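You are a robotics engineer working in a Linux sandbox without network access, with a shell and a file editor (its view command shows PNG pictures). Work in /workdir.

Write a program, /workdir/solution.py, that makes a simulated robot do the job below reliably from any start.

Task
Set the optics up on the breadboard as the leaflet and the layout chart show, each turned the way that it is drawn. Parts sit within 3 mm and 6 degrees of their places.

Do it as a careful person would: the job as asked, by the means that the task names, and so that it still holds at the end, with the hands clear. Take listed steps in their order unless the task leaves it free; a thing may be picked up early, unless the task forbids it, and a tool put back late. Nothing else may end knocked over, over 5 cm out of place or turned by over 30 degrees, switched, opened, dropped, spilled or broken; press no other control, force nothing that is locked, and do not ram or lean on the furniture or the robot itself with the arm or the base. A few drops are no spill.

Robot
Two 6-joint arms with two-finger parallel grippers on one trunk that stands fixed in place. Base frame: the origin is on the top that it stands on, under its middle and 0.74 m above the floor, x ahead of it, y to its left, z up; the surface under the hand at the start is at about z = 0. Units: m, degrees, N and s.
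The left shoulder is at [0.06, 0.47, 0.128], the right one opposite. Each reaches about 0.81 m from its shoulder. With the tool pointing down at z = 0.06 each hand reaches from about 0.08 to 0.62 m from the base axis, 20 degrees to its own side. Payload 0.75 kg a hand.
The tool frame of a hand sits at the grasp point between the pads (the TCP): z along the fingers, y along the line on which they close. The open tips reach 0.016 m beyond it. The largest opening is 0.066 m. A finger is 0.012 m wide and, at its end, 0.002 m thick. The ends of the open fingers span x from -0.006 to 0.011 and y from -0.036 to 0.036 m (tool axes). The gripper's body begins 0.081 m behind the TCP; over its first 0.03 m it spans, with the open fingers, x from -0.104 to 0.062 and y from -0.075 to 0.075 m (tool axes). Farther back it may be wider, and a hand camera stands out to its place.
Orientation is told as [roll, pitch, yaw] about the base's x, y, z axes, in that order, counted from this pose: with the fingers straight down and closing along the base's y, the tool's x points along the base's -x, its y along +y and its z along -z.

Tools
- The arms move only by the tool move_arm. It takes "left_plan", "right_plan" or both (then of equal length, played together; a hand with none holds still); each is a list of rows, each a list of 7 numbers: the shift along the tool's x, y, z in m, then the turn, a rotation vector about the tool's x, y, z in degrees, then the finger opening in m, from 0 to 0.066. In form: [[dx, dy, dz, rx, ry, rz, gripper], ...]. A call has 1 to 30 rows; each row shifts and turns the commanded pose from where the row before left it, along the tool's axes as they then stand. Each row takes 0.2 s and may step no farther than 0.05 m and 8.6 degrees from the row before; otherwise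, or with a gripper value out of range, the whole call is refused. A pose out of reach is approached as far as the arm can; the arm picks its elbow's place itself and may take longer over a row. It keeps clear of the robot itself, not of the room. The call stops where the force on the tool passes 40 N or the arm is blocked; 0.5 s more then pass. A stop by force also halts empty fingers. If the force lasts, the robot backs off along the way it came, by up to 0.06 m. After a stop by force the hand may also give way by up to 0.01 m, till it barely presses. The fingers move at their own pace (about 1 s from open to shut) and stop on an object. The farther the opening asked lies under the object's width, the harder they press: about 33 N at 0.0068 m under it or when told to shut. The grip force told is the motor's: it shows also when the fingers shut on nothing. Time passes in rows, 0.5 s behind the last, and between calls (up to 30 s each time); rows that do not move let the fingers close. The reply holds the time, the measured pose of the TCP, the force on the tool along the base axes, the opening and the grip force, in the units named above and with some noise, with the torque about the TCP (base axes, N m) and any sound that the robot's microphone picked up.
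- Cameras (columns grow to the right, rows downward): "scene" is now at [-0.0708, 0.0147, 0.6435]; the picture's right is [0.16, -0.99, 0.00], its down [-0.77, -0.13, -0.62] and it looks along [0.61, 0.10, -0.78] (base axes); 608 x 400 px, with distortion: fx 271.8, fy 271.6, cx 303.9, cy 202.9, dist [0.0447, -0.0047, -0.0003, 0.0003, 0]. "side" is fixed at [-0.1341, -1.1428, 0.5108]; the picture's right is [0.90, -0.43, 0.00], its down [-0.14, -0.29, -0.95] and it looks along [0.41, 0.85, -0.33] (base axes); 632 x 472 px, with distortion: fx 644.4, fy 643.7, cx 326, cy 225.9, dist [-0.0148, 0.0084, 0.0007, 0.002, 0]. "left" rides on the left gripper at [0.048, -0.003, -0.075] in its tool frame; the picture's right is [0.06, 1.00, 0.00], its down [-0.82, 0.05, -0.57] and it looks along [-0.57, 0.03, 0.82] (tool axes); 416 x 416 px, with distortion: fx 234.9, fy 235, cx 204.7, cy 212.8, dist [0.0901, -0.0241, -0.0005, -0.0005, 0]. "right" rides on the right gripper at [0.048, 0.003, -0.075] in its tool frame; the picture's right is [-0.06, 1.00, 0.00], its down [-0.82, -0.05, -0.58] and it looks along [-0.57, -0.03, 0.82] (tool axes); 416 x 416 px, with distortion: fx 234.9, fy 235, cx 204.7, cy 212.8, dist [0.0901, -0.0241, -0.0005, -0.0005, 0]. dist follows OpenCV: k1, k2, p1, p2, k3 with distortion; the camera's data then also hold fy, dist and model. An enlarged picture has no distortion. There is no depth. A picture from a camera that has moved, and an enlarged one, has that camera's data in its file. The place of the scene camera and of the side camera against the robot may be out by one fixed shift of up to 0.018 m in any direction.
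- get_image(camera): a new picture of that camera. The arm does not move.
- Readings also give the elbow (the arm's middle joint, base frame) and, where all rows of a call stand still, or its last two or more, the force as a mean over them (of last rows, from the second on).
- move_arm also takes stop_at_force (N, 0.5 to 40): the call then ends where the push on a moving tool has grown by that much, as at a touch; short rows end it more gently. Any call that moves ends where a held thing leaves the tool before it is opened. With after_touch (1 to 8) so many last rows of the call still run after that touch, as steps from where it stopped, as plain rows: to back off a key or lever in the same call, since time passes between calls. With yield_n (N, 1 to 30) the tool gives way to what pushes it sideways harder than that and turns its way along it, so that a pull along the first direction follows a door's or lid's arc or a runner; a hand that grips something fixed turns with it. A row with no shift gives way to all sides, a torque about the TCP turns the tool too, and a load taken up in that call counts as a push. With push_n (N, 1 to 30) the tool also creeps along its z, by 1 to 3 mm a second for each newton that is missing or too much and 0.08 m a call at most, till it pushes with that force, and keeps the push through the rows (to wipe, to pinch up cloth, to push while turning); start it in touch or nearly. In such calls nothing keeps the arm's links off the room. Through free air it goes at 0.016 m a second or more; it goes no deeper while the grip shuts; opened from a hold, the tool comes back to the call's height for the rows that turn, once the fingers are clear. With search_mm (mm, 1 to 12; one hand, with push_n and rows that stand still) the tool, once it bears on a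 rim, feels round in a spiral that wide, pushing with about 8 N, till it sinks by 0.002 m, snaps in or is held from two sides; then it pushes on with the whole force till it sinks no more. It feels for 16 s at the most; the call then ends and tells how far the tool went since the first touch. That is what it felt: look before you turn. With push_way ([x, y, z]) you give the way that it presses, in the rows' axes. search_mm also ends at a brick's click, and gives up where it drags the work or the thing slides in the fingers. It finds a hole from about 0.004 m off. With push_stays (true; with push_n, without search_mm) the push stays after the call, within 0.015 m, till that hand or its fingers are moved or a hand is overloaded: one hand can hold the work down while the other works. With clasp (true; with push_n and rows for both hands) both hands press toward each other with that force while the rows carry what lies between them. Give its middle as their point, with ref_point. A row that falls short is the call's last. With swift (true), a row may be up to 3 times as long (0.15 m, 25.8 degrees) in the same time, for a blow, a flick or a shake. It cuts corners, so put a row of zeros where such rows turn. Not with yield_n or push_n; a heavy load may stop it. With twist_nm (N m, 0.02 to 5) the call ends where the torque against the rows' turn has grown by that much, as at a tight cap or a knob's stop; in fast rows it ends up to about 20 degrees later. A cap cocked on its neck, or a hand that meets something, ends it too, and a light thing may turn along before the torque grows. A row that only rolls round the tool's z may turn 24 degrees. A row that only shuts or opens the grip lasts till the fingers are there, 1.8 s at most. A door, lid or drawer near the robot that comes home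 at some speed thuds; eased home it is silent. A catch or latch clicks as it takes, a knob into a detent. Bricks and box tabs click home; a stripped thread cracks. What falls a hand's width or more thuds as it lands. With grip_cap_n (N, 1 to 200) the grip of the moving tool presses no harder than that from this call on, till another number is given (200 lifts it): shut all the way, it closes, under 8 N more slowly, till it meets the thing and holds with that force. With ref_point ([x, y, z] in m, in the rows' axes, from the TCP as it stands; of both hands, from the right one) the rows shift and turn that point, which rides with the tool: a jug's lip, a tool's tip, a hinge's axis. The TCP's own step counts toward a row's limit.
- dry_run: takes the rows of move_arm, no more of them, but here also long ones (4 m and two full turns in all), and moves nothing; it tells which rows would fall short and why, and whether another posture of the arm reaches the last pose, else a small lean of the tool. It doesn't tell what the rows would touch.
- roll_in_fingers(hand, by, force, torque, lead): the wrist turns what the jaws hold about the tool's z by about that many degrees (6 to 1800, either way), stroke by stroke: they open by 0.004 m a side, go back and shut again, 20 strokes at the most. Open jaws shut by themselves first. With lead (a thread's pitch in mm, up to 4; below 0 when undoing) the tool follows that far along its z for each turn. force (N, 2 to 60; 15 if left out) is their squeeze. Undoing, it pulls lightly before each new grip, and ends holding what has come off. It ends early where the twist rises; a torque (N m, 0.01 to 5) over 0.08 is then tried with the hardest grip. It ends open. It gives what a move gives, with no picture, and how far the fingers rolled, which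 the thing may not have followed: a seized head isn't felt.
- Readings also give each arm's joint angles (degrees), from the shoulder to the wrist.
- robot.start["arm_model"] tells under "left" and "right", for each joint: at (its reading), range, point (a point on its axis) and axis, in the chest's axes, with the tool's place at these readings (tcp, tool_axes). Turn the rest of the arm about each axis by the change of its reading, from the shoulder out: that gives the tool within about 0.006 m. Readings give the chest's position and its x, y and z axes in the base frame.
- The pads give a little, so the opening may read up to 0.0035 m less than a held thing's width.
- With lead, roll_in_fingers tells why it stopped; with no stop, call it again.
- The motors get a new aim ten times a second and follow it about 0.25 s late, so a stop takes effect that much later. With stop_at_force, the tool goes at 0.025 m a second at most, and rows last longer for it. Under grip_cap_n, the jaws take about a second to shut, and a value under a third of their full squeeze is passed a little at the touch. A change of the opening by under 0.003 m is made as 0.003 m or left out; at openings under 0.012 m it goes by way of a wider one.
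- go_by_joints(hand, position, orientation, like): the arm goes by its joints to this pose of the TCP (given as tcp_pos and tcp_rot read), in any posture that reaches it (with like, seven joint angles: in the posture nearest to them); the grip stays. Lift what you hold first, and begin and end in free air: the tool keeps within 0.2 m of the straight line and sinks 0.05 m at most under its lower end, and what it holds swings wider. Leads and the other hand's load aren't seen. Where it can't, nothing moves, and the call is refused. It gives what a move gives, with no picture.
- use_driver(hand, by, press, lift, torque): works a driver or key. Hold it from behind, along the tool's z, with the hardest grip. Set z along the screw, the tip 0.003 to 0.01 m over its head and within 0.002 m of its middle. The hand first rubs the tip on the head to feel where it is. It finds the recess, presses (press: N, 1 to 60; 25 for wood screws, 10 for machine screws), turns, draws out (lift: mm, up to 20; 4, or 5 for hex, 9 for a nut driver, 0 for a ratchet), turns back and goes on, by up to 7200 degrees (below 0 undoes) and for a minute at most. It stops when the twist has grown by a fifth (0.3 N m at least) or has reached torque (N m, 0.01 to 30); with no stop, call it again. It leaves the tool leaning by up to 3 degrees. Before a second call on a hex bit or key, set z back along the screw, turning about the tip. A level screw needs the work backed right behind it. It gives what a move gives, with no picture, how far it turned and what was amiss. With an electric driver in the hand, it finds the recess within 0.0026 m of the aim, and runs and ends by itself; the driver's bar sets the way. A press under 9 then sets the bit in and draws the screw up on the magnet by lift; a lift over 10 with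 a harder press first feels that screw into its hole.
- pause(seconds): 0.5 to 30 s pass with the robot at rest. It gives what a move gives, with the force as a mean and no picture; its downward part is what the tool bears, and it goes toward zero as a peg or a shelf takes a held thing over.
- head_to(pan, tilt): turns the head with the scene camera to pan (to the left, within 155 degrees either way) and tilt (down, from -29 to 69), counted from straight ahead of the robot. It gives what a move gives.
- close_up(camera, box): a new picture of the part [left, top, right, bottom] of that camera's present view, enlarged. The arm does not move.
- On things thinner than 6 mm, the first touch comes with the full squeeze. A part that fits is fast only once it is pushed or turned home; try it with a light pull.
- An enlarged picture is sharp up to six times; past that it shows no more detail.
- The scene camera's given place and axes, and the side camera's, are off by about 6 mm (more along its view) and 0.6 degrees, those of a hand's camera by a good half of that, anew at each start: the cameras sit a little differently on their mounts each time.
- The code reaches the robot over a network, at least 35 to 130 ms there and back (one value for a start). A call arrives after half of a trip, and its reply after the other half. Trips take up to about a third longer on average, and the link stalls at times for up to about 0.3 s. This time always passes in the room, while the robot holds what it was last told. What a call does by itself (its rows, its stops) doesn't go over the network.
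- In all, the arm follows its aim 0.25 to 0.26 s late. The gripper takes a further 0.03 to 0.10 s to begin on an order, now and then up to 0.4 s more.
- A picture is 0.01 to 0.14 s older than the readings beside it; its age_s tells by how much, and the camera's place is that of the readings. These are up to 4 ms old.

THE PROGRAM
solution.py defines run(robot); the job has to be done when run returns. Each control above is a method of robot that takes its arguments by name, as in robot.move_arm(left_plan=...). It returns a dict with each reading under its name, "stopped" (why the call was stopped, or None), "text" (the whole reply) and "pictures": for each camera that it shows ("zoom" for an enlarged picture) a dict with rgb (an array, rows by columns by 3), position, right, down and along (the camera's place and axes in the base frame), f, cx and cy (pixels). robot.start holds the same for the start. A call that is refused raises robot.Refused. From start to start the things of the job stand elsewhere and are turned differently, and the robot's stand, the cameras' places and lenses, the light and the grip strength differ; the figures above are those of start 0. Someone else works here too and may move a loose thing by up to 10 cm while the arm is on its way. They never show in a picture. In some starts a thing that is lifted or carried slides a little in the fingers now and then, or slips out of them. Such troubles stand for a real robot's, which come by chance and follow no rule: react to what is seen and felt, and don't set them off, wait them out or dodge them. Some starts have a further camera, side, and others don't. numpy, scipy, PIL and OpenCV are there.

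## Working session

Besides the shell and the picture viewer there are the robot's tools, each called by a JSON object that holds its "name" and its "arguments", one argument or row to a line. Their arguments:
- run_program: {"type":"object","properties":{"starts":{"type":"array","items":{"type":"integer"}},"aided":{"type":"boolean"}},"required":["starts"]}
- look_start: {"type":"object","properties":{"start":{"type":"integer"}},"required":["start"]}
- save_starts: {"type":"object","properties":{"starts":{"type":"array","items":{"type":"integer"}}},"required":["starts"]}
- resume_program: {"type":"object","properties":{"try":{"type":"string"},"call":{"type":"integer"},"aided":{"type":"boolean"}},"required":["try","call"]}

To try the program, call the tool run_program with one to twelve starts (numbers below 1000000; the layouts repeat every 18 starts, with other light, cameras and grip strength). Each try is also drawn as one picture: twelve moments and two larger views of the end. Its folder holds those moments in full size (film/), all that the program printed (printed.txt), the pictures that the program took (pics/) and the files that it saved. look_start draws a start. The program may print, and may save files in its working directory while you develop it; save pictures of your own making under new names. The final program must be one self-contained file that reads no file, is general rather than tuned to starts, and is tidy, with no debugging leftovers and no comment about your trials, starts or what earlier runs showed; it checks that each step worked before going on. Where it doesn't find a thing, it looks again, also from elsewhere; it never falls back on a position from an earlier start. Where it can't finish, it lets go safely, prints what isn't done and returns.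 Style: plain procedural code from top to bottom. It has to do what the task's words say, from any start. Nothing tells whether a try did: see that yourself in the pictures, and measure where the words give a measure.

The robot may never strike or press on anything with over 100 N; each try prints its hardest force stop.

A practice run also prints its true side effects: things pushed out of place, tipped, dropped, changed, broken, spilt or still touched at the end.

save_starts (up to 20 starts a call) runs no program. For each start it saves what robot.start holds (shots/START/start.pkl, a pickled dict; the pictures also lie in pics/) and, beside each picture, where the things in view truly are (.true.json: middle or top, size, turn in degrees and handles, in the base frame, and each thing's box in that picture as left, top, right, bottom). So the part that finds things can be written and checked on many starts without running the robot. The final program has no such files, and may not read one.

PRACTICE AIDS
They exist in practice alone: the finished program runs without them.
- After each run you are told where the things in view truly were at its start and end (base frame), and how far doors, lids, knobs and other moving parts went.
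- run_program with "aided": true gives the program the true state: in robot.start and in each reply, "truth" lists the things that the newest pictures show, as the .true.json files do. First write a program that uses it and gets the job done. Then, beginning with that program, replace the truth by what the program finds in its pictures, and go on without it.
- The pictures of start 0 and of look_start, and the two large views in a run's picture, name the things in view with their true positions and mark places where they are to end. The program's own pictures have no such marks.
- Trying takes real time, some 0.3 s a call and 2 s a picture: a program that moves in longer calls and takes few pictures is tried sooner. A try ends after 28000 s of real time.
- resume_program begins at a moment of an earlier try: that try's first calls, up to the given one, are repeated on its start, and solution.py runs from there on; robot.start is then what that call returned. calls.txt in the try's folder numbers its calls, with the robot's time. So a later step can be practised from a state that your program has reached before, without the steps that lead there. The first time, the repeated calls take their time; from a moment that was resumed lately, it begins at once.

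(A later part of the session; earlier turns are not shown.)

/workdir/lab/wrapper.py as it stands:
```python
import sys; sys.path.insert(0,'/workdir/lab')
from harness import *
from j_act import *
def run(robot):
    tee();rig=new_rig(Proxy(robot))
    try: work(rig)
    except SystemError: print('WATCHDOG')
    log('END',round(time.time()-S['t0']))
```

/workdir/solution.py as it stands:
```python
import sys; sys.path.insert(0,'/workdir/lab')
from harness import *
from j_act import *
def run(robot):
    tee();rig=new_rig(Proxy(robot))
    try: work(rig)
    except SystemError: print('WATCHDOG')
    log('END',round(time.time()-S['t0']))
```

```bash
cd /workdir/src; cat i_plan.py
```

```text
from h_survey import *


# ------------------------------------------------------------------------------------------------- planning

GOALS = [dict(kind=kind, T=seat_pose(kind, x, y, facing), step=number, name=f'{kind} at ({x}, {y}) mm')
         for number, step in enumerate(STEPS) for kind, x, y, facing in step]
STAND_BACK, LIFT = 0.055, 0.035


def head_pinches(kind):
    X, Y, Z = np.eye(3)
    slanted = [(degrees, spin('x', np.radians(degrees)) @ Y) for degrees in (0, 22, -22, 45, -45)]
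    if kind in RINGS:
        return [((x, 0, 62), line, 37.1, abs(x) / 12 + abs(degrees) / 90)
                for x in (0, 3, -3) for degrees, line in slanted] + [((0, y, 62), X, 11.8, 2) for y in (-15, 15)]
    if kind == 'beam dump':
        return [((-1, 0, 62), line, 30.8, abs(degrees) / 90) for degrees, line in slanted] + [
            ((0.5, 0, 62), X, 32.7, 0.7)]
    if kind == 'fibre collimator':
        return [((0, 0, z), Y, 34, 0) for z in (62, 68)] + [((0, y, 74), X, 12, 0.8) for y in (-12, 12)]
    if kind == 'photodiode':
        return [((x, 0, z), Y, 30, (x != -2) / 5) for x in (-2, -6, 2) for z in (62, 70)] + [
            ((-2, y, 77), X, 20, 0.6) for y in (-9, 0, 9)]
    return [((-10, 0, z), Y, 38, abs(z - 66) / 30) for z in (56, 64, 72)] + [
        pinch for side in (1, -1) for pinch in (((-6.35, -side * 14, 62 + side * 13), X, 16.5, 0.7),
                                                ((-11.5, side * 12, 62 + side * 12), X, 27.5, 1.2),
                                                ((-10, side * 14, 62), Z, 40, 0.5))]


def pinches(kind):
    """Where a part may be pinched: the middle between the pads, the line of closing, the width, and a cost."""
    if kind in POSTED:
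        lines = spin('z', np.radians(np.arange(0, 180, 30)))[..., 0]
        return head_pinches(kind) + [((0, 0, z), line, 12.4, cost) for z, cost in ((34, 1), (11, 3)) for line in lines]
    if kind == 'vapour cell':
        lines = spin('x', np.radians(np.arange(0, 180, 30)))[..., 1]
        return [((x, 0, 14), line, 24.9, abs(x) / 15 + abs(line[1] * line[2])) for x in (0, 18, -18) for line in lines]
    size = {'isolator': (46, 26, 26), 'splitter cube': (30, 30, 30), 'filter': (16, 36, 36),
            'shield': (82.8, 40.6, 32.6)}[kind]
    costs, axes = {'isolator': (1, 0, 0), 'filter': (0.6, 0, 0)}.get(kind, (0, 0, 0)), np.eye(3)
    return [((0, 0, size[2] / 2) + share * size[j] * axes[j], axes[i], size[i], costs[i] + (j == 0) / 9 + extra)
            for share, extra in ((0.22, 0), (-0.22, 0), (0.4, 1.5), (-0.4, 1.5))
            for i in range(3) for j in range(3) if j != i and size[i] < 55]


@lru_cache(None)
def grasps_of(kind):
    """Poses of the tool in a part's frame, each with the width between the pads and a cost."""
    around, flip, depth = lattice(np.arange(0, 360, 15), (0, 180), (3, 7)).T
    ways = turn('x', 90) @ turn('y', around) @ turn('z', flip) @ shift(z=depth * MM) @ shift(*-FINGERTIP)
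    middle, line, width, cost = [np.array(column, float) for column in zip(*pinches(kind))]
    tools = stack((shift(*middle.T * MM) @ heading(line))[:, None] @ ways)
    widths, costs = np.repeat(width * MM, len(ways)), np.add.outer(cost, (depth < 5) * 0.15).ravel()
    part = [body(kind, np.eye(4))]
    shut = clearances(hand_points(tools, widths), BALLS[:, 3], part)[:, 0] > -0.0012
    coming = np.min([clearances(hand_points(tools @ shift(z=-back), widths + 0.008), BALLS[:, 3], part)[:, 0]
                     for back in (0, 0.008, 0.016, 0.024, 0.035)], axis=0) > 0.002
    tools, widths, costs = tools[shut & coming], widths[shut & coming], costs[shut & coming]
    if kind in POSTED:
        foot = circle('z', (0, 0, 4), 14, 8) * MM
        costs += [0.6 * shadowed(model_of(kind), foot, eye).all() for eye in carry(tools, HAND_CAMERA)]
    return tools, widths, costs


def seat_depth(kind, T):
    """How deep a part at T sits in a holder or a tray, or over the cell."""
    seats = [seat_pose(kind, x, y, 0) for x, y, *_ in HOLDERS] if kind in POSTED else [
        goal['T'] for goal in GOALS if goal['kind'] == kind]
    if T[2, 2] < 0.98 or length(np.array(seats)[:, :3, 3] - T[:3, 3]).min() > 0.009:
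        return 0.0
    return MM * (COLLAR if kind in POSTED else 28 if kind == 'shield' else 5)


def in_place(part, goal):
    """Whether the part is where the goal wants it."""
    if part['T'] is None or part['kind'] != goal['kind']:
        return False
    miss = gap(twins(goal['kind'], goal['T']), part['T'])
    return bool(((length(miss[:, :3]) < 0.003) & (length(miss[:, 3:]) < np.radians(4))).any())


def installed(part):
    return any(in_place(part, goal) for goal in GOALS)


def way_out(kind, T, things):
    """Shifts that take a part off its place: straight up, or first sideways from under something."""
    depth = seat_depth(kind, T)
    if depth or (kind in POSTED and upright(T)):
        return np.array([[0, 0, (depth + LIFT) / 2], [0, 0, depth + LIFT]])
    reach, angle, rise = lattice((0.008, 0.016, 0.026, 0.04), np.radians(np.arange(0, 360, 20)), (0.003, 0.012)).T
    first = np.r_[[[0, 0, 0.012]], np.c_[reach * np.cos(angle), reach * np.sin(angle), rise]]
    last = first * (1, 1, 0) + (0, 0, LIFT + 0.025)
    shares = np.linspace(0.2, 1, 5)[:, None, None]
    shifts = np.r_[shares * first, first + shares * (last - first)]
    points = carry(T, outline_of(kind)) + shifts.reshape(-1, 1, 3)
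    room = clearances(points, 0, things).min(1).reshape(len(shifts), -1)
    best = ((0.002 - room).clip(0).sum(0) + 0.15 * length(first[:, :2])).argmin()
    return np.array([first[best], last[best]])


def hand_room(tools, opening, way, things):
    """For each pose of the tool: the gap that the hand leaves to each thing as it comes and as it lifts the part."""
    room = clearances(hand_points(tools, opening), BALLS[:, 3], things)
    moved = [(tools @ shift(z=-back), back) for back in (0.01, 0.025, STAND_BACK)]
    moved += [(shift(*step) @ tools, length(step)) for step in (way[0] / 2, way[0], way.mean(0), way[1])]
    for poses, away in moved:
        room = np.minimum(room, clearances(hand_points(poses, opening), BALLS[:, 3], things) - 0.06 * away)
    return room


def holder_rests(rig, part, goal):
    """Poses in the free holders, other than those that wait for a part of this kind in a later step."""
    taken = [other['T'][:2, 3] for other in known_parts(rig, part) if seat_depth(other['kind'], other['T'])]
    taken += [other['T'][:2, 3] for other in GOALS if other['kind'] == part['kind'] and other is not goal]
    return np.concatenate([seat_pose(part['kind'], x, y, np.arange(0, 360, 20)) for x, y, *_ in HOLDERS
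                           if all(length(place - (x * MM, y * MM)) > 0.01 for place in taken)])


def flat_rests(rig, part, ways):
    """Poses with these ways up at the roomiest level spots across the table."""
    spots = np.c_[lattice(spread(0.24, 0.01), spread(0.5, 0.01))]
    rim = np.r_[circle('z', 0, 0.045 if part['kind'] in ('isolator', 'splitter cube', 'filter') else 0.09, 8), [[0] * 3]]
    level = plate_height(spots[:, None] + rim[:, :2])
    points = np.c_[spots, level.max(1) + 0.04][:, None] + rim
    room = clearances(points, 0, surroundings(rig, part))[:, :-1].min(1) * (np.ptp(level, axis=1) == 0)
    room -= 0.05 * np.abs(spots[:, 0] + 0.05)
    zones = np.digitize(spots[:, 1], (-0.25, -0.05, 0.05, 0.25)) * 2 + (spots[:, 0] > -0.14)
    best = [np.where(zones == zone, room, -1).argmax() for zone in np.unique(zones)]
    places = np.array([[*spots[i], level[i, 0]] for i in best if room[i] > 0.008]).reshape(-1, 3)
    return stack(shift(*places.T)[:, None] @ rested(part['kind'], ways, np.arange(0, 360, 30)))


def reach_costs(rig, poses, tools):
    """What it costs each arm to hold a part at each pose with each grasp, judged by tilt and by the joints' limits."""
    steep = -poses[:, 2, :3] @ tools[:, :3, 2].T
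    i, j = np.nonzero(steep > 0.48)
    costs = np.full((len(poses), len(HANDS), len(tools)), np.inf, 'f4')
    for side, arm in enumerate(rig['arms'].values()):
        q = joints_for(arm, poses[i] @ tools[j])
        spare = np.minimum(q - LOWEST, HIGHEST - q).min(1)
        strain = (1 - spare / 0.3).clip(0) ** 2 + 1.5 * (1 - steep[i, j]) + 6 * (0.7 - steep[i, j]).clip(0)
        costs[i, side, j] = np.where(spare > 0.03, strain, np.inf)
    return costs


def crowding(rig, part, T, tools, widths, costs):
    """Adds to the costs of one pose what its surroundings mean for each grasp; tells which part would have to go."""
    things, kind = surroundings(rig, part), part['kind']
    j = np.flatnonzero(np.isfinite(costs).any(0))
    way, at = way_out(kind, T, things), T @ tools[j]
    room = hand_room(at, widths[j] + 0.008, way, things)
    if T is not part['T']:
        own = clearances(carry(shift(z=np.array([0, 0.02, 0.04, 0.06])) @ T, outline_of(kind)), 0, things).min(0)
        beneath = [thing['kind'] == 'bench' or (thing['kind'], kind) == ('vapour cell', 'shield') for thing in things]
        room = np.minimum(room, np.where(beneath + [True], FAR, own))
    toll = np.array([np.inf if 'mark' not in thing else 30 if installed(thing) else 6 for thing in things] + [np.inf])
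    care = np.array([0.012 if thing['kind'] in POSTED and upright(thing['T']) else 0.007 for thing in things] + [0.005])
    extra = np.where(room < 0.0012, toll, 2.5 * (1 - room / care).clip(0) ** 2).sum(1)
    for side, arm in enumerate(rig['arms'].values()):
        q = joints_for(arm, np.array([at, at @ shift(z=-STAND_BACK), shift(*way[1]) @ at]))
        guard = guard_room(q).min(0)
        shunned = sum(2.5 * np.exp(-length(gap(tool, at) / np.repeat((0.02, 0.5), 3)) ** 2) for tool in arm['failures'])
        costs[side, j] += np.where(reachable(q).all(0) & (guard > -0.012),
                                   extra + shunned + 2 * (1 - guard / 0.02).clip(0) ** 2, np.inf)
    return {grasp: things[least] for grasp, least, gaps in zip(j, room.argmin(1), room)
            if gaps[least] < 0.0012 and least < len(things)}


def cheapest_chain(costs, tolls, ends, first):
    """The cheapest chain of (hold, pose) from the first holds to one of the ends, and its cost."""
    to_go = np.where(ends, tolls, np.inf)
    for _ in range(4):
        holding = (costs + to_go[:, None]).min(0)
        to_go = np.where(ends, tolls, tolls + (costs + holding).min(1))
    chain, total = [], (first + holding).min()
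    while np.isfinite(total) and not (chain and ends[chain[-1][1]]):
        hold = ((costs[chain[-1][1]] if chain else first) + holding).argmin()
        chain.append((hold, (costs[:, hold] + to_go).argmin()))
    return chain, total


def stations_of(chain):
    """Each (hold, pose) at which a chain picks the part up or sets it down."""
    return [(hold, i) for (hold, after), (_, before) in zip(chain, [(None, 0), *chain]) for i in (before, after)]


def hand_stations(arm, tool):
    """The poses that the tool goes through to pinch something, with a margin toward the arm's base."""
    inward = unit((arm['base'][:3, 3] - tool[:3, 3]) * (1, 1, 0))
    return np.array([tool @ shift(z=-STAND_BACK), shift(*0.003 * inward - (0, 0, 0.004)) @ tool, shift(z=LIFT) @ tool])


def plan(rig, part, goal, holder=None):
    """The next move that takes a part toward its goal or, without a goal, to a place out of the way.

    A move names the arm, its grasp and where it sets the part down, and a part that has to go first, if any.
    The holder is the arm that has the part already, if one has.
    """
    kind, arms, (tools, widths, grasp_costs) = part['kind'], [*rig['arms'].values()], grasps_of(part['kind'])
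    if holder:
        tools, widths = np.r_[[inverse(holder['grip'])], tools], np.r_[holder['width'], widths]
        grasp_costs = np.r_[0, grasp_costs]
    ways, jammed = resting_ways(kind), bool(holder) and holder['jams'] > 1
    targets = twins(kind, goal['T']) if goal else np.zeros((0, 4, 4))
    rests = holder_rests(rig, part, goal) if kind in POSTED else flat_rests(rig, part, ways[:1])
    others = flat_rests(rig, part, ways[(ways[:, 2] > -0.5 - (kind not in POSTED)) & ((ways[:, 2] < 1) | jammed)])
    poses = np.r_[[part['T']], targets, rests, others]
    group = np.repeat([0, 1, 2, 3], [1, len(targets), len(rests), len(others)])
    aside = (np.abs(poses[:, :2, 3]) > (0.18, 0.24)).any(1) & (cdist(poses[:, :2, 3], rig['busy']).min(1) > 0.16)
    ends, tolls = group == 1 if goal else aside & (group == 2), np.array([np.inf, 2, 2, 3])[group]
    costs = np.full((len(poses), len(arms), len(tools)), np.inf, 'f4')
    flat, blockers = costs.reshape(len(poses), -1), {0: {}}
    if holder:
        costs[0, [*HANDS].index(holder['hand']), 0] = 0
    else:
        costs[0] = reach_costs(rig, poses[:1], tools)[0] + grasp_costs / 2
        blockers[0] = crowding(rig, part, part['T'], tools, widths, costs[0])
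    for widest, enough in ((1, 4.5), (2, 9), (3, 0)):
        costs[group == widest] = reach_costs(rig, poses[group == widest], tools) + grasp_costs / 2
        costs[group == widest, :, 0] += 12 * (jammed and widest <= 1 + (kind in POSTED))
        while True:
            chain, total = cheapest_chain(flat, tolls, ends, flat[0])
            stations = [(*divmod(hold, len(tools)), i) for hold, i in stations_of(chain)][bool(holder):]
            unchecked = {i for _, _, i in stations} - set(blockers)
            for i in unchecked:
                blockers[i] = crowding(rig, part, poses[i], tools, widths, costs[i])
            refused = [(i, side, j) for side, j, i in stations if not unchecked
                       and not robot_agrees(rig, arms[side], hand_stations(arms[side], poses[i] @ tools[j]))]
            for entry in refused:
                costs[entry] = np.inf
            if not unchecked and not refused:
                break
        if total < enough:
            break
    if not chain:
        return dict(cost=np.inf, part=part, blocker=None)
    side, j = divmod(chain[0][0], len(tools))
    blocker = next((blockers[i][k] for _, k, i in stations if k in blockers[i]), None)
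    return dict(cost=total, part=part, goal=goal, arm=arms[side], grasp=tools[j], width=widths[j],
                T=poses[chain[0][1]], blocker=blocker, moves=len(chain))


def pick_cost(rig, part):
    """What the easiest grasp of a part costs where it lies."""
    tools, widths, grasp_costs = grasps_of(part['kind'])
    costs = reach_costs(rig, part['T'][None], tools)[0] + grasp_costs / 2
    crowding(rig, part, part['T'], tools, widths, costs)
    return costs.min()


def next_move(rig, goal):
    """The best move toward the goal or, if another part is in the way or would get shut in, a move for that one."""
    parts = [part for part in known_parts(rig) if part['kind'] == goal['kind'] and not installed(part)]
    if not parts:
        raise Mishap(f"no {goal['kind']} is in sight")
    move = min((plan(rig, part, goal) for part in parts), key=lambda move: move['cost'])
    rig['busy'] = [goal['T'][:2, 3], middle_of(move['part'])[:2]]
    later = dict(rig, parts=[*rig['parts'], body(goal['kind'], goal['T'], mark=None)])
    for part in known_parts(rig, move['part']):
        close = length(middle_of(part) - goal['T'][:3, 3]) < 0.13 and not installed(part)
        if close and not move['blocker'] and pick_cost(later, part) > pick_cost(rig, part) + 1.5:
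            move['blocker'] = part
    for _ in range(3):
        if move['blocker']:
            rig['busy'].append(middle_of(move['blocker'])[:2])
            move = plan(rig, move['blocker'], None)
    return move


def push_ways(rig, part):
    """Level shifts for which a part has room, those first that leave it easiest to pinch."""
    reach, angle = lattice((0.02, 0.035, 0.055), np.radians(np.arange(0, 360, 20))).T
    shifts, things = np.c_[reach * np.cos(angle), reach * np.sin(angle), 0 * reach], surroundings(rig, part)
    points = carry(shift(z=0.002) @ part['T'], outline_of(part['kind']))
    room = np.min([clearances(points + share * shifts[:, None], 0, things).min(1) for share in (0.25, 0.5, 0.75, 1)], 0)
    shifts, others = shifts[room > min(0, clearances(points[None], 0, things).min()) - 0.003], known_parts(rig, part)
    costs = [min(30, pick_cost(dict(rig, parts=others), dict(part, T=shift(*step) @ part['T']))) for step in shifts]
    headroom = clearances((middle_of(part) + shifts + (0, 0, 0.05))[:, None], 0, things).min(1)
    return shifts[np.argsort(costs + 30 * length(shifts) - 100 * headroom)]


def plan_push(rig, part):
    """An arm, a pose of its shut fingers behind the part, and a shift with which they push it to a better place."""
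    things, ways = surroundings(rig, part), directions(80)
    middle = carry(part['T'], np.array([0, 0, 0.058])) if part['kind'] in POSTED else middle_of(part)
    slants = stack(heading(-ways[ways[:, 2] > 0.55])[:, None] @ turn('z', np.arange(0, 360, 30))) @ shift(*-FINGERTIP)
    for step in push_ways(rig, part):
        for back in np.arange(0.012, 0.07, 0.003):
            tools = shift(*middle - back * unit(step) - (0, 0, 0.002)) @ slants
            coming = np.array([tools @ shift(z=-away) for away in (0, 0.012, 0.03, STAND_BACK)])
            tools = tools[np.min([clearances(hand_points(poses, 0), BALLS[:, 3], [part])[:, 0] for poses in coming], 0) > 0.003]
            if len(tools) > 20:
                break
        step = step + 0.004 * unit(step)
        room = np.min([hand_room(shift(*share * step) @ tools, 0, np.zeros((2, 3)), things).min(1)
                       for share in (0, 0.25, 0.5, 0.75, 1)], 0)
        for i in np.argsort(-room)[:(room > 0.002).sum()]:
            ends = np.array([tools[i], shift(*step) @ tools[i]])
            stations = np.r_[ends, ends @ shift(z=-STAND_BACK)]
            for arm in rig['arms'].values():
                if reachable(joints_for(arm, stations)).all() and guard_room(joints_for(arm, stations)).min() > 0.005:
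                    return arm, tools[i], step
    part['T'] = None
    raise Mishap(f"there is no way to move the {part['kind']}")
```

```bash
cd /workdir/src; cat j_act.py; cat ../lab/harness.py ../lab/build.py; cat ../lab/l.sh
```

```text
from i_plan import *


# ------------------------------------------------------------------------------------- picking and placing

def look_again(rig, arm, part):
    """Finds a resting part in the picture of the hand that hovers near it, or gives it up as lost."""
    others = known_things(rig, part)
    view = hand_view(rig, arm, middle_of(part), 0.06)
    seen = refine(rig, part, view, others, 0.003)
    seen = polish(rig, seen, view, others, 12 if seen['share'] < 0.6 else 0)
    if seen['share'] < 0.45:
        spot, part['T'] = middle_of(part)[None, :2], None
        fits = search(rig, view, [part['kind']], spot, 0.03, True)
        seen = by_score([seen, *[thing for thing in fits if stands_free(thing, others)]])[0]
    found = convincing(seen)
    part.update(T=seen['T'] if found else None, mark=None)
    TRACE('look', view, seen, others)
    if not found:
        raise Mishap(f"the {part['kind']} is not where it was")


def held_pose(arm):
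    return tool_now(arm) @ arm['grip']


def fit_held(rig, arm, views, slide, doubt):
    """Fits the held part, beginning with this slide from its last grip; doubt is in millimetres and degrees."""
    grip = shift(*FINGERTIP) @ nudge(np.array(slide, float)) @ shift(*-FINGERTIP) @ arm['grip']
    from_tips = np.kron(np.eye(2), grip[:3, :3])
    from_tips[:3, 3:] = np.cross(np.eye(3), FINGERTIP - grip[:3, 3]).T @ grip[:3, :3]
    stiffness = from_tips.T @ np.diag(4 / (doubt * np.r_[[MM] * 3, np.radians([1] * 3)]) ** 2) @ from_tips
    T = views[0]['tool'] @ grip
    reaches = np.geomspace(0.002 * pixels_per_metre(views[0], carry(views[0]['tool'], FINGERTIP)), 1.7, 9)
    thing = fit(dict(arm['held'], T=T), views, [], reaches, (T, stiffness))
    verdicts = [judge(rig, thing, view, []) for view in views]
    return dict(verdicts[0], score=sum(verdict['score'] for verdict in verdicts))


def measure_grip(rig, arm, views):
    """Finds how the part sits between the fingers: as before, unless the pictures clearly show that it has slid."""
    check_held(arm)
    loose, roll = np.array([3, 1, 3, 4, 8, 4]), arm['grip'][:3, 0]
    steady = fit_held(rig, arm, views, [0] * 6, np.full(6, 0.4))
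    turns = lattice(spread(0.09, 0.09), spread(0.18, 0.09)) if len(views) > 1 else np.zeros((1, 2))
    slid = by_score(fit_held(rig, arm, views, [0, 0, 0, *(a * roll + (0, b, 0))], loose) for a, b in turns)[0]
    if slid['share'] < 0.8 * arm['clearest']:
        slides = lattice((-0.004, 0, 0.004), (0,), (-0.001, 0.004), (0,), spread(0.36, 0.18), (0,))
        slid = by_score([slid, *[fit_held(rig, arm, views, slide, loose) for slide in slides]])[0]
    seen = slid if slid['score'] > steady['score'] + 5 else steady
    TRACE('grip', views, seen, [], gap(arm['grip'], inverse(views[0]['tool']) @ seen['T']), gap(seen['T'], slid['T']), round(slid['score'] - steady['score']))
    if seen['share'] > 0.25:
        arm.update(grip=inverse(views[0]['tool']) @ seen['T'], clearest=max(seen['share'], 0.55))


def bench_drift(rig, view, point, hidden_by):
    """The small shift by which the bench near a point shows elsewhere than the arm's calibration expects."""
    about = np.eye(6)
    about[:3, 3:] = np.cross(np.eye(3), point).T
    stiffness = about.T @ np.diag(4 / np.r_[0.002, 0.002, 0.001, np.radians([0.2] * 3)] ** 2) @ about
    reaches = np.geomspace(0.003 * pixels_per_metre(view, point), 2, 6)
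    bench = fit(body('bench', np.eye(4)), [view], hidden_by, reaches, (np.eye(4), stiffness))
    drift = carry(bench['T'], point) - point
    TRACE('bench', view, bench, hidden_by, np.r_[drift, 0, 0, 0])
    return shift(*drift * (bench['share'] > 0.2))


def check_held(arm):
    if arm['held'] and arm['width'] < 0.004:
        part, arm['held'] = arm['held'], None
        part['T'], arm['opening'] = None, WIDEST
        raise Mishap(f"the {part['kind']} has slipped out of the fingers")


def safe_opening(rig, part, tool, width):
    """The opening that leaves the most room, to the part on the inside and to its neighbours on the outside."""
    margins = np.array([0.011, 0.009, 0.007, 0.0055, 0.004, 0.003])
    openings = np.minimum(width + 2 * margins, WIDEST)
    tools = np.repeat([tool], len(margins), axis=0)
    room = hand_room(tools, openings, np.zeros((2, 3)), surroundings(rig, part))[:, :-1].min(1)
    return openings[np.minimum(room + 0.0015, margins).argmax()]


def let_go(rig, arm, part, width):
    """Eases the arm, opens the fingers and draws them back."""
    here = tool_now(arm)
    send(rig, arm, [aim_for(arm['q'], arm['q'])])
    arm['held'] = None
    set_fingers(rig, arm, safe_opening(rig, part, here, width))
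    glide(rig, arm, here @ shift(z=-STAND_BACK))


def widen(rig, arm):
    """Opens the fingers fully, to clear the camera's view, if there is room for that."""
    if clearances(hand_points(tool_now(arm)[None], WIDEST), BALLS[:, 3], surroundings(rig)).min() > 0.004:
        set_fingers(rig, arm, WIDEST)


def approach(rig, arm, part, grasp, width):
    """Brings the open fingers round the part, with a look at it before each stretch. Returns the tool's target."""
    expected = part['T']
    travel(rig, arm, joints_for(arm, expected @ grasp @ shift(z=-STAND_BACK)))
    for back, sideways, upward in ((0.03, 0.0025, 0.005), (0, 0.0013, 0.002)):
        look_again(rig, arm, part)
        part['T'] = min(twins(part['kind'], part['T']), key=lambda T: length(gap(expected, T)[3:]))
        if mismatch(part['kind'], expected, part['T']) > 0.007:
            raise Mishap(f"the {part['kind']} has moved")
        target = part['T'] @ grasp @ shift(z=-back)
        if back:
            set_fingers(rig, arm, safe_opening(rig, part, part['T'] @ grasp, width))
        arm['attempt'] = part['T'] @ grasp
        glide(rig, arm, target)
        TRACE('glide', gap(target, tool_now(arm)))
        settle(rig, arm, FINGERTIP, carry(target, FINGERTIP), sideways, upward)
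    TRACE('settled', gap(target, tool_now(arm)))
    if length(carry(target, FINGERTIP) - carry(tool_now(arm), FINGERTIP)) > 0.0045:
        raise Mishap(f"the fingers did not get to the {part['kind']}")
    return target


def pick(rig, move):
    part, arm = move['part'], move['arm']
    park(rig, other_arm(rig, arm['hand']))
    target = approach(rig, arm, part, move['grasp'], move['width'])
    set_fingers(rig, arm, 0)
    TRACE('shut', round(arm['width'] - move['width'], 4))
    if not -0.005 < arm['width'] - move['width'] < 0.003:
        let_go(rig, arm, part, max(arm['width'], move['width']))
        raise Mishap(f"the fingers missed the {part['kind']}")
    here = tool_now(arm)
    off_centre = carry(inverse(here), carry(target, FINGERTIP))[1]
    arm.update(held=part, grip=shift(y=-off_centre) @ inverse(here) @ part['T'], goal=move['goal'], clearest=0.55,
               jams=0)
    for step in way_out(part['kind'], part['T'], surroundings(rig, part)):
        glide(rig, arm, shift(*step) @ here)
    measure_grip(rig, arm, [hand_view(rig, arm, carry(held_pose(arm), part['model']['centre']), 0.055)])
    arm['attempt'] = None


def sight_seat(rig, arm, T, depth):
    """Measures where exactly the seat is, from over it, and the grip, with the hand camera and the scene camera."""
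    part, mouth = dict(arm['held'], T=held_pose(arm)), T[:3, 3] + (0, 0, depth)
    view = hand_view(rig, arm, (middle_of(part) + mouth) / 2, 0.07)
    drift = bench_drift(rig, view, mouth, [part, *known_parts(rig, arm['held'])]) if depth else np.eye(4)
    afar = scene_view(rig, middle_of(part), 0.06)
    screens = [*view['screens'], body('palm', view['tool']), *known_things(rig, arm['held'])]
    TRACE('afar', afar, mouth, screens, part)
    measure_grip(rig, arm, [view, dict(afar, T=drift @ afar['T'], screens=screens)])
    return drift @ T


def sink(rig, arm, mouth, beyond, slack):
    """Lowers the held part's foot by the shoulder, and steers it by the wrist, till it is so far below the mouth."""
    pushed = 0.0
    for _ in range(16):
        height = held_pose(arm)[2, 3] - mouth[2]
        turns, aside, radius = fine_turns(arm, arm['grip'][:3, 3], mouth)
        TRACE('sink', round(height * 1e3, 1), round(aside * 1e3, 1), np.degrees(turns[1:]).round(2).tolist(), round(pushed * 1e3))
        if height < -beyond or pushed > 0.016:
            break
        on_course = aside < slack + 0.2 * max(height, 0)
        step = max(0.0035, height - 0.003) * (on_course and pushed < 0.009)
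        pushed += (height < 0.002) * max(step, 0.0015)
        trim(rig, arm, step / radius, 0.7 * turns[1:] * (aside > slack / 2))
    return height < -beyond


def seat_part(rig, arm, T, depth):
    """Takes the held part from over its seat into it. Tells whether it got there."""
    seat = sight_seat(rig, arm, T, depth)
    rim = 0.005 if arm['held']['kind'] == 'shield' and depth else depth
    for height in sorted({depth + 0.009, rim + 0.009}, reverse=True):
        glide(rig, arm, shift(z=height) @ seat @ inverse(arm['grip']))
        TRACE('glide', gap(shift(z=height) @ seat, held_pose(arm)))
    if not depth:
        sink(rig, arm, seat[:3, 3], -0.0015, 0.004)
        return True
    seat = sight_seat(rig, arm, T, depth)
    if not sink(rig, arm, seat[:3, 3] + (0, 0, rim), 0.003, 0.001):
        return False
    if held_pose(arm)[2, 3] - seat[2, 3] > 0.004:
        glide(rig, arm, shift(z=-0.001) @ seat @ inverse(arm['grip']), 0.008)
        TRACE('down', gap(seat, held_pose(arm)))
    for _ in range(3):
        if held_pose(arm)[2, 3] - seat[2, 3] > 0.002:
            trim(rig, arm, np.radians(0.4), (0, 0))
    return held_pose(arm)[2, 3] - seat[2, 3] < 0.0035


def place(rig, arm, T):
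    part = arm['held']
    depth = seat_depth(part['kind'], T)
    travel(rig, arm, joints_for(arm, shift(z=depth + LIFT) @ T @ inverse(arm['grip'])))
    arm['attempt'] = T @ inverse(arm['grip'])
    for _ in range(3):
        if seat_part(rig, arm, T, depth):
            break
        glide(rig, arm, shift(z=depth + 0.025 + T[2, 3] - held_pose(arm)[2, 3]) @ tool_now(arm))
    else:
        arm['jams'] += 1
        raise Mishap(f"the {part['kind']} does not go in")
    part.update(T=T, mark=None)
    let_go(rig, arm, part, arm['width'] + 0.001)
    widen(rig, arm)
    look_again(rig, arm, part)
    arm['attempt'] = None
    TRACE('placed', gap(T, part['T']))


def set_down(rig, arm):
    """Sets the part in the hand down at its goal, or on the way there."""
    check_held(arm)
    move = plan(rig, arm['held'], arm['goal'], arm)
    if move['cost'] == np.inf:
        raise Mishap(f"the {arm['held']['kind']} cannot be set down")
    TRACE('carry', move)
    place(rig, arm, move['T'])


def push_clear(rig, part):
    """Pushes a part that cannot be pinched where it lies into the open, and finds it again."""
    arm, tool, step = plan_push(rig, part)
    TRACE('push', part['kind'], arm['hand'], step * 1e3)
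    park(rig, other_arm(rig, arm['hand']))
    set_fingers(rig, arm, 0)
    travel(rig, arm, joints_for(arm, tool @ shift(z=-STAND_BACK)))
    lead, part['T'] = dict(part, T=shift(*step) @ part['T'], score=0), None
    for back in (0.02, 0):
        glide(rig, arm, tool @ shift(z=-back))
        settle(rig, arm, FINGERTIP, carry(tool @ shift(z=-back), FINGERTIP), 0.002, 0.003)
    glide(rig, arm, shift(*step) @ tool, 0.005)
    glide(rig, arm, shift(*step - 0.004 * unit(step)) @ tool)
    glide(rig, arm, tool_now(arm) @ shift(z=-STAND_BACK))
    park(rig, arm)
    examine(rig, lead)


# ------------------------------------------------------------------------------------------------- the job

def get_bearings(rig):
    """Finds the board and the fixtures, and learns where the hands truly are."""
    fold_arms(rig)
    find_board(rig)
    view = table_map(rig)
    rig['white']['scene'] = white_level([view])
    find_easels(rig, view)
    for hand, arm in rig['arms'].items():
        rig['white'][hand] = white_level(calibrate(rig, arm))
        park(rig, arm)
    rig['parts'] = [body(goal['kind'], None, mark=None) for goal in GOALS]
    survey(rig, view)


def open_goals(rig):
    return [goal for goal in GOALS if not any(in_place(part, goal) for part in rig['parts'])]


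def empty_hands(rig):
    for arm in rig['arms'].values():
        if arm['held']:
            note(rig, rig['robot'].pause(seconds=1))
            set_down(rig, arm)


def advance(rig, goal):
    """Takes stock of the table and makes one move toward the goal, if that is still open."""
    if not rig['parts']:
        get_bearings(rig)
    SNAP(rig)
    if lost_kinds(rig):
        survey(rig, table_map(rig))
    review(rig)
    if goal and goal is next_goal(rig):
        move = next_move(rig, goal)
        if move['cost'] == np.inf or move['blocker']:
            push_clear(rig, move['part'])
        else:
            TRACE('move', move)
            pick(rig, move)
            set_down(rig, move['arm'])


def next_goal(rig):
    """The first open goal of the leaflet; within a step, one that gives trouble waits for the others."""
    return min(open_goals(rig), key=lambda goal: (goal['step'], rig['tries'][goal['name']] // 5), default=None)


def attempt(rig, action, *arguments):
    """Carries out an action and tells whether it worked. A hand pose that went wrong is shunned from then on."""
    try:
        action(rig, *arguments)
        return True
    except (Mishap, rig['robot'].Refused) as trouble:
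        print(f'Setback: {trouble}.')
        for arm in rig['arms'].values():
            if arm['attempt'] is not None:
                arm.update(failures=[*arm['failures'], arm['attempt']], attempt=None)
        return False


def withdraw(rig):
    """Sets aside whatever is still in a hand, and takes both hands clear."""
    for arm in rig['arms'].values():
        arm['goal'] = None
    empty_hands(rig)
    park_both(rig)


def run(robot):
    rig = new_rig(robot)
    work(rig)


def work(rig):
    checked = False
    while True:
        goal = next_goal(rig)
        name = goal['name'] if goal else 'last check'
        if (checked and not goal) or rig['tries'][name] >= 15:
            break
        rig['tries'][name] += 1
        checked = attempt(rig, empty_hands) and attempt(rig, advance, goal) and not goal
    any(attempt(rig, withdraw) for _ in range(4))
    left = [goal['name'] for goal in open_goals(rig)]
    print('Not done: ' + '; '.join(left) + '.' if left else 'All parts are set up as the chart shows.')
"""dev only: logging proxy, traces, snapshots"""
import sys,time,pickle,os,builtins,traceback,json; sys.path.insert(0,'/workdir/src')
import numpy as np, cv2
np.set_printoptions(linewidth=200,suppress=True,precision=1)
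S=dict(calls=0,t=0,n=0,t0=time.time(),log=None,rig=None)
def log(*a):
    if S['log'] is None: S['log']=open('log.txt','w')
    print(f"[{S['calls']} {time.time()-S['t0']:.0f}s]",*a,file=S['log'],flush=True)
def mm(g): return np.r_[g[:3]*1e3,np.degrees(g[3:])]
class Proxy:
    def __init__(s,r): s.r=r;s.start=r.start;s.Refused=r.Refused
    def __getattr__(s,name):
        f=getattr(s.r,name)
        def call(**k):
            S['calls']+=1
            try: out=f(**k)
            except s.r.Refused as e:
                S['calls']-=1;log('REFUSED',name,e);raise
            S['last']=out
            odd=[l for l in out['text'].split('\n') if not l.startswith(('time_s','left_','right_','chest','head pan')) and l.strip() and 'joints allow' not in l and not l.startswith('stops so far')]
            if name not in('get_image','close_up','dry_run') and (out['stopped'] or odd):
                key=' '.join(odd)[:300]
                if out['stopped'] or key!=S.get('odd'): log('TEXT',name,out['stopped'],key)
                S['odd']=key
            return out
        return call
def slim(x):
    if isinstance(x,dict): return {k:slim(v) for k,v in x.items() if k not in('model','slopes','robot')}
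    if isinstance(x,list): return [slim(v) for v in x]
    return x
def fat(x):
    import c_models
    if isinstance(x,dict):
        for v in list(x.values()): fat(v)
        if 'kind' in x: x['model']=c_models.model_of(x['kind'])
    if isinstance(x,list):
        for v in x: fat(v)
    return x
def SNAP(rig):
    pickle.dump(slim(rig),open(f"snap{S['calls']}.pkl",'wb'));log('SNAP')
def TRACE(what,*a):
    import e_vision as V
    if what in('look','grip','bench','exam'):
        views,thing,others=a[:3];S['n']+=1;views=views if isinstance(views,list) else [views];imgs=[]
        for view in views:
            img=view['rgb'].copy();k=V.visible_edges(thing,view,list(others))
            for u,v in np.round(V.project(view,V.carry(thing['T'],thing['model']['edges']['at'][k]))).astype(int): img[v:v+1,u:u+1]=(0,255,0)
            imgs.append(img)
        h=max(i.shape[0] for i in imgs);img=np.hstack([np.pad(i,((0,h-i.shape[0]),(0,0),(0,0))) for i in imgs])
        os.makedirs('dbg',exist_ok=True);name=f"dbg/{S['calls']:04d}_{what}"
        cv2.imwrite(name+'.jpg',img[...,::-1],[cv2.IMWRITE_JPEG_QUALITY,92])
        pack=lambda view:{**{k:v for k,v in view.items() if k not in('rgb','bench','covered')},'png':cv2.imencode('.png',view['rgb'])[1],'screens':[dict(kind=o['kind'],T=o['T']) for o in view['screens']]}
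        pickle.dump(slim(dict(views=[pack(v) for v in views],thing={k:v for k,v in thing.items() if k!='views'},others=[dict(kind=o['kind'],T=o['T']) for o in others],extra=list(a[3:]))),open(name+'.pkl','wb'))
        log(what,thing['kind'],f"share {thing['share']:.2f} score {thing.get('score',0):.0f}",*[mm(x) if np.ndim(x) else x for x in a[3:]])
    elif what=='afar':
        view,mouth,screens,part=a;hid=[s for s in screens if s['kind']!='bench']+[part]
        about=np.eye(6);about[:3,3:]=np.cross(np.eye(3),mouth).T
        st=about.T@np.diag(4/np.r_[.002,.002,.001,np.radians([.2]*3)]**2)@about
        b=V.fit(V.body('bench',np.eye(4)),[view],hid,np.geomspace(5,1.5,6),(np.eye(4),st));log('afar',f"{b['share']:.2f}",(V.carry(b['T'],mouth)-mouth)*1e3)
    elif what in('move','carry'):
        m=a[0];p=m['part'];t=lambda T:round(np.degrees(np.arccos(np.clip(-(T@m['grasp'])[2,2],-1,1))))
        log(what.upper(),p['kind'],m['arm']['hand'],f"cost {m['cost']:.1f}/{m['moves']} w{m['width']*1e3:.0f} tilt {t(p['T'])}>{t(m['T'])} from",p['T'][:3,3]*1e3,f"up{p['T'][2,2]:.2f} to",m['T'][:3,3]*1e3,f"up{m['T'][2,2]:.2f}")
    else: log(what,*[mm(x) if isinstance(x,np.ndarray) and x.shape==(6,) else x for x in a])
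builtins.TRACE,builtins.SNAP=TRACE,SNAP
def tee():
    p=builtins.print
    def pr(*a,**k):
        if 'file' not in k: log('PRINT',*a)
        p(*a,**k)
    builtins.print=pr

def restore(robot,path):
    rig=fat(pickle.load(open(path,'rb')));rig['robot']=Proxy(robot);S['calls']=int(path.split('snap')[-1][:-4]);return rig

def RAW(arm,before,aims,pace):
    with open('raw.pkl','ab') as f: pickle.dump((S['calls'],arm['hand'],before,np.array(aims),arm['q'],pace,arm['held']['kind'] if arm['held'] else None),f)
    if time.time()-S['t0']>S.get('limit',1800): raise SystemError('watchdog')
builtins.RAW=RAW
import glob,re
out=[]
for f in sorted(glob.glob('/workdir/src/[a-j]_*.py')):
    lines=[l for l in open(f).read().split('\n') if not re.match(r'from [a-j]_\w+ import',l) and not re.search(r'\b(TRACE|SNAP|RAW)\(',l) and l.strip()!="before = arm['q'], arm['aim']"]
    out.append('\n'.join(lines).strip('\n'))
s='\n\n\n'.join(out)+'\n'
s=s.replace("def run(robot):\n    rig = new_rig(robot)\n    work(rig)\n\n\ndef work(rig):\n    checked = False\n","def run(robot):\n    rig, checked = new_rig(robot), False\n")
open('/workdir/solution.py','w').write(s)
print(len(s.split('\n')),'lines; long:',[i+1 for i,l in enumerate(s.split('\n')) if len(l)>120])
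compile(s,'s','exec')
#!/bin/bash
# brief log
for d in /workdir/runs/$1*; do echo "== $d"; grep "MOVE\|placed\|PRINT\|TEXT\|change\|lost\|REFUSED" $d/log.txt -h | grep -v "None stops so far" | sed 's/the commanded pose is now.*//; s/out of reach, approached as far as the arm can//' | tr -s ' ' | awk '/MOVE/{if(l)print l; l=$0; sub(/ from.* to /," to ",l); next} /placed/{sub(/.*placed/,"");print l" =>"$0; l=""; next} {if(l)print l; l=""; print}' | sed 's/MOVE //; s/cost //; s/ up1.00//; s/tilt //' | cut -c1-150; done
```

```bash
cd /workdir; sed -i "s/S.get('limit',1800)/S.get('limit',3300)/" lab/harness.py; cp lab/wrapper.py solution.py; rm -rf /tmp/src_v2; cp -r src /tmp/src_v2; df -h /workdir | tail -1; du -sh runs
```

```text
/dev/vda        252G  6.7G   75G   9% /
3.6G	runs
```

{"name": "run_program", "arguments": {
  "starts": [1,2,5,12]
}}

```text
start 1: the program ran to its end; ended at 2847 s after 2267 calls; force stops 0; side effects: none; picture: runs/024_start1/film.png
truly, at the start (base frame, m): fibre collimator middle [0.179, -0.188, 0.039], turned -129.0 degrees; half-wave plate middle [0.368, 0.291, 0.049], turned -112.0 degrees; brass iris middle [0.347, -0.333, 0.017], turned -43.0 degrees; silver mirror middle [0.228, 0.274, 0.018], turned 66.0 degrees; silver mirror middle [0.495, -0.16, 0.029], turned -20.0 degrees; silver mirror middle [0.339, 0.18, 0.017], turned -95.0 degrees; quarter-wave plate middle [0.252, -0.196, 0.053], turned 125.0 degrees; focusing lens middle [0.495, -0.014, 0.053], turned 63.0 degrees; red photodiode middle [0.204, 0.384, 0.047], turned -84.0 degrees; beam dump middle [0.2, -0.088, 0.039], turned -100.0 degrees; optical isolator middle [0.493, -0.433, 0.013], turned -34.0 degrees; splitter cube middle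 [0.175, 0.076, 0.015], turned -33.0 degrees; vapour cell middle [0.175, -0.287, 0.014], turned 176.0 degrees; magnetic shield middle [0.525, 0.36, 0.017], turned 91.0 degrees; filter block middle [0.165, -0.353, 0.018], turned -136.0 degrees; layout chart middle [0.641, -0.299, 0.133], turned -90.0 degrees
truly, at the end (base frame, m): fibre collimator middle [0.46, 0.119, 0.06], turned 0.0 degrees; half-wave plate middle [0.46, -0.019, 0.061], turned 1.0 degrees; brass iris middle [0.46, -0.09, 0.065], turned 0.0 degrees; silver mirror middle [0.3, -0.225, 0.062], turned 135.0 degrees; silver mirror middle [0.466, -0.225, 0.062], turned -135.0 degrees; silver mirror middle [0.305, 0.132, 0.062], turned 0.0 degrees; quarter-wave plate middle [0.305, 0.024, 0.061], turned 0.0 degrees; focusing lens middle [0.36, -0.15, 0.061], turned 91.0 degrees; red photodiode middle [0.411, -0.15, 0.067], turned -90.0 degrees; beam dump middle [0.2, -0.088, 0.039], turned -100.0 degrees; optical isolator middle [0.46, 0.05, 0.083], turned -90.0 degrees; splitter cube middle [0.175, 0.076, 0.015], turned -33.0 degrees; vapour cell middle [0.175, -0.287, 0.014], turned 176.0 degrees; magnetic shield middle [0.525, 0.36, 0.017], turned 91.0 degrees; filter block middle [0.305, 0.074, 0.083], turned 0.0 degrees
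Setback: the filter has moved.
Setback: the filter has moved.
Setback: there is no way to move the filter.
Setback: the fingers did not get to the mirror.
Setback: no filter is in sight.
Setback: no filter is in sight.
Setback: no filter is in sight.
Setback: no filter is in sight.
Setback: no filter is in sight.
Setback: no filter is in sight.
Setback: no filter is in sight.
Setback: no filter is in sight.
Setback: no filter is in sight.
Setback: no filter is in sight.
Not done: filter at (-55, 125) mm; vapour cell at (-55, -8) mm; beam dump at (-112, -100) mm; splitter cube at (-55, -100) mm; shield at (-55, -8) mm.

start 2: the program ran to its end; ended at 5082 s after 3421 calls; force stops 4, the hardest at 49 N; side effects: none; picture: runs/024_start2/film.png
truly, at the start (base frame, m): fibre collimator middle [0.187, -0.205, 0.039], turned 5.0 degrees; half-wave plate middle [0.193, 0.422, 0.014], turned 78.0 degrees; brass iris middle [0.496, -0.246, 0.045], turned -36.0 degrees; silver mirror middle [0.215, 0.5, 0.019], turned -32.0 degrees; silver mirror middle [0.362, -0.206, 0.022], turned 44.0 degrees; silver mirror middle [0.37, 0.275, 0.017], turned -94.0 degrees; quarter-wave plate middle [0.436, -0.127, 0.053], turned 123.0 degrees; focusing lens middle [0.172, 0.203, 0.041], turned 54.0 degrees; red photodiode middle [0.307, 0.458, 0.047], turned 46.0 degrees; beam dump middle [0.108, 0.082, 0.013], turned 172.0 degrees; optical isolator middle [0.359, -0.375, 0.013], turned -30.0 degrees; splitter cube middle [0.283, 0.596, 0.015], turned -66.0 degrees; vapour cell middle [0.425, -0.486, 0.014], turned 103.0 degrees; magnetic shield middle [0.087, 0.238, 0.017], turned 179.0 degrees; filter block middle [0.191, -0.365, 0.018], turned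 -139.0 degrees; layout chart middle [0.639, -0.27, 0.133], turned -88.0 degrees
truly, at the end (base frame, m): fibre collimator middle [0.46, 0.219, 0.06], turned 0.0 degrees; half-wave plate middle [0.46, 0.08, 0.061], turned 180.0 degrees; brass iris middle [0.46, 0.01, 0.065], turned 180.0 degrees; silver mirror middle [0.466, -0.125, 0.062], turned -135.0 degrees; silver mirror middle [0.362, -0.206, 0.022], turned 44.0 degrees; silver mirror middle [0.299, -0.126, 0.062], turned 135.0 degrees; quarter-wave plate middle [0.305, 0.124, 0.061], turned -1.0 degrees; focusing lens middle [0.36, -0.05, 0.061], turned 89.0 degrees; red photodiode middle [0.411, -0.05, 0.067], turned -90.0 degrees; beam dump middle [0.108, 0.082, 0.013], turned 172.0 degrees; optical isolator middle [0.46, 0.15, 0.083], turned -90.0 degrees; splitter cube middle [0.283, 0.596, 0.015], turned -66.0 degrees; vapour cell middle [0.425, -0.486, 0.014], turned 103.0 degrees; magnetic shield middle [0.085, 0.239, 0.017], turned -180.0 degrees; filter block middle [0.191, -0.365, 0.018], turned -139.0 degrees
Setback: the left arm stopped in row 2 (left hand): the held thing left the tool; the commanded pose is now the measured one.
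Setback: the mirror has slipped out of the fingers.
Setback: the left arm stopped in row 2 (left hand): the force on the tool passed its limit at 49 N (the readings are from after the stop); the commanded pose is now the measured one.
Setback: the left arm stopped in row 2 (left hand): the force on the tool passed its limit at 46 N (the readings are from after the stop); the commanded pose is now the measured one.
Setback: the left arm stopped in row 2 (left hand): the force on the tool passed its limit at 47 N (the readings are from after the stop); the commanded pose is now the measured one.
Setback: the left arm stopped in row 5 (left hand): the held thing left the tool; the commanded pose is now the measured one.
Setback: the photodiode has slipped out of the fingers.
Setback: the left arm stopped in row 2 (left hand): the force on the tool passed its limit at 44 N (the readings are from after the stop); the commanded pose is now the measured one.
WATCHDOG

start 5: the program ran to its end; ended at 5237 s after 3717 calls; force stops 0; side effects: none; picture: runs/024_start5/film.png
truly, at the start (base frame, m): fibre collimator middle [0.245, -0.104, 0.052], turned 54.0 degrees; half-wave plate middle [0.327, 0.251, 0.053], turned 165.0 degrees; brass iris middle [0.526, -0.148, 0.045], turned -40.0 degrees; silver mirror middle [0.508, -0.003, 0.026], turned 114.0 degrees; silver mirror middle [0.425, -0.125, 0.029], turned 169.0 degrees; silver mirror middle [0.188, 0.303, 0.016], turned -125.0 degrees; quarter-wave plate middle [0.199, -0.292, 0.041], turned 162.0 degrees; focusing lens middle [0.425, 0.478, 0.041], turned -128.0 degrees; red photodiode middle [0.376, 0.545, 0.047], turned 32.0 degrees; beam dump middle [0.518, -0.28, 0.039], turned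 125.0 degrees; optical isolator middle [0.573, -0.473, 0.013], turned -8.0 degrees; splitter cube middle [0.203, 0.411, 0.015], turned 118.0 degrees; vapour cell middle [0.167, -0.343, 0.014], turned 174.0 degrees; magnetic shield middle [0.057, 0.297, 0.017], turned 21.0 degrees; filter block middle [0.279, -0.44, 0.018], turned 167.0 degrees; leaflet middle [0.618, 0.278, 0.133], turned -88.0 degrees
truly, at the end (base frame, m): fibre collimator middle [0.46, 0.219, 0.06], turned 0.0 degrees; half-wave plate middle [0.46, 0.08, 0.061], turned 2.0 degrees; brass iris middle [0.46, 0.01, 0.065], turned 1.0 degrees; silver mirror middle [0.466, -0.126, 0.062], turned -135.0 degrees; silver mirror middle [0.305, 0.233, 0.062], turned 0.0 degrees; silver mirror middle [0.299, -0.125, 0.062], turned 135.0 degrees; quarter-wave plate middle [0.305, 0.124, 0.061], turned -1.0 degrees; focusing lens middle [0.36, -0.05, 0.061], turned -91.0 degrees; red photodiode middle [0.412, -0.05, 0.067], turned -90.0 degrees; beam dump middle [0.25, -0.05, 0.06], turned 90.0 degrees; optical isolator middle [0.46, 0.15, 0.083], turned -90.0 degrees; splitter cube middle [0.305, -0.05, 0.083], turned -90.0 degrees; vapour cell middle [0.305, 0.042, 0.083], turned 90.0 degrees; magnetic shield middle [0.304, 0.042, 0.085], turned -90.0 degrees; filter block middle [0.304, 0.174, 0.083], turned 0.0 degrees; leaflet middle [0.618, 0.278, 0.133], turned -88.0 degrees
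Setback: the iris does not go in.
Setback: the left arm fell short.
Setback: the left arm fell short.
Setback: the left arm fell short.
Setback: the left arm fell short.
Setback: the left arm fell short.
Setback: the left arm fell short.
All parts are set up as the chart shows.

start 12: the program ran to its end; ended at 826 s after 558 calls; force stops 0; side effects: none; picture: runs/024_start12/film.png
truly, at the start (base frame, m): fibre collimator middle [0.397, -0.186, 0.052], turned 105.0 degrees; half-wave plate middle [0.187, 0.061, 0.041], turned -18.0 degrees; brass iris middle [0.474, -0.458, 0.045], turned 20.0 degrees; silver mirror middle [0.484, 0.214, 0.026], turned 118.0 degrees; silver mirror middle [0.297, -0.301, 0.024], turned -136.0 degrees; silver mirror middle [0.26, 0.349, 0.024], turned 65.0 degrees; quarter-wave plate middle [0.348, -0.069, 0.053], turned 28.0 degrees; focusing lens middle [0.346, 0.12, 0.053], turned 131.0 degrees; red photodiode middle [0.383, 0.005, 0.025], turned 92.0 degrees; beam dump middle [0.423, -0.038, 0.052], turned 83.0 degrees; optical isolator middle [0.128, -0.285, 0.013], turned 101.0 degrees; splitter cube middle [0.175, 0.276, 0.015], turned -117.0 degrees; vapour cell middle [0.212, -0.396, 0.014], turned -12.0 degrees; magnetic shield middle [0.092, 0.276, 0.017], turned -12.0 degrees; filter block middle [0.252, -0.475, 0.018], turned -46.0 degrees; leaflet middle [0.644, 0.296, 0.133], turned -85.0 degrees
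truly, at the end (base frame, m): fibre collimator middle [0.46, 0.169, 0.06], turned 0.0 degrees; half-wave plate middle [0.46, 0.03, 0.061], turned 2.0 degrees; brass iris middle [0.46, -0.04, 0.065], turned 0.0 degrees; silver mirror middle [0.484, 0.214, 0.026], turned 118.0 degrees; silver mirror middle [0.297, -0.301, 0.024], turned -136.0 degrees; silver mirror middle [0.26, 0.349, 0.024], turned 65.0 degrees; quarter-wave plate middle [0.348, -0.069, 0.053], turned 28.0 degrees; focusing lens middle [0.346, 0.12, 0.053], turned 131.0 degrees; red photodiode middle [0.383, 0.005, 0.025], turned 92.0 degrees; beam dump middle [0.423, -0.038, 0.052], turned 83.0 degrees; optical isolator middle [0.137, -0.05, 0.013], turned -59.0 degrees; splitter cube middle [0.175, 0.276, 0.015], turned -117.0 degrees; vapour cell middle [0.212, -0.396, 0.014], turned -12.0 degrees; magnetic shield middle [0.092, 0.276, 0.017], turned -12.0 degrees; filter block middle [0.252, -0.475, 0.018], turned -46.0 degrees
Setback: the right arm stopped in row 5 (right hand): the held thing left the tool; the commanded pose is now the measured one.
Setback: the isolator has slipped out of the fingers.
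Setback: the isolator has moved.
Setback: the isolator has moved.
Setback: the isolator has moved.
Setback: the isolator has moved.
Setback: the isolator has moved.
Setback: the isolator has moved.
Setback: the isolator has moved.
Setback: the isolator has moved.
Setback: the isolator has moved.
Setback: the isolator has moved.
Not done: isolator at (100, 100) mm; lens at (0, -100) mm; photodiode at (52, -100) mm; mirror at (100, -170) mm; mirror at (-55, -170) mm; quarter-wave plate at (-55, 75) mm; filter at (-55, 125) mm; mirror at (-55, 175) mm; vapour cell at (-55, -8) mm; beam dump at (-112, -100) mm; splitter cube at (-55, -100) mm; shield at (-55, -8) mm.
```

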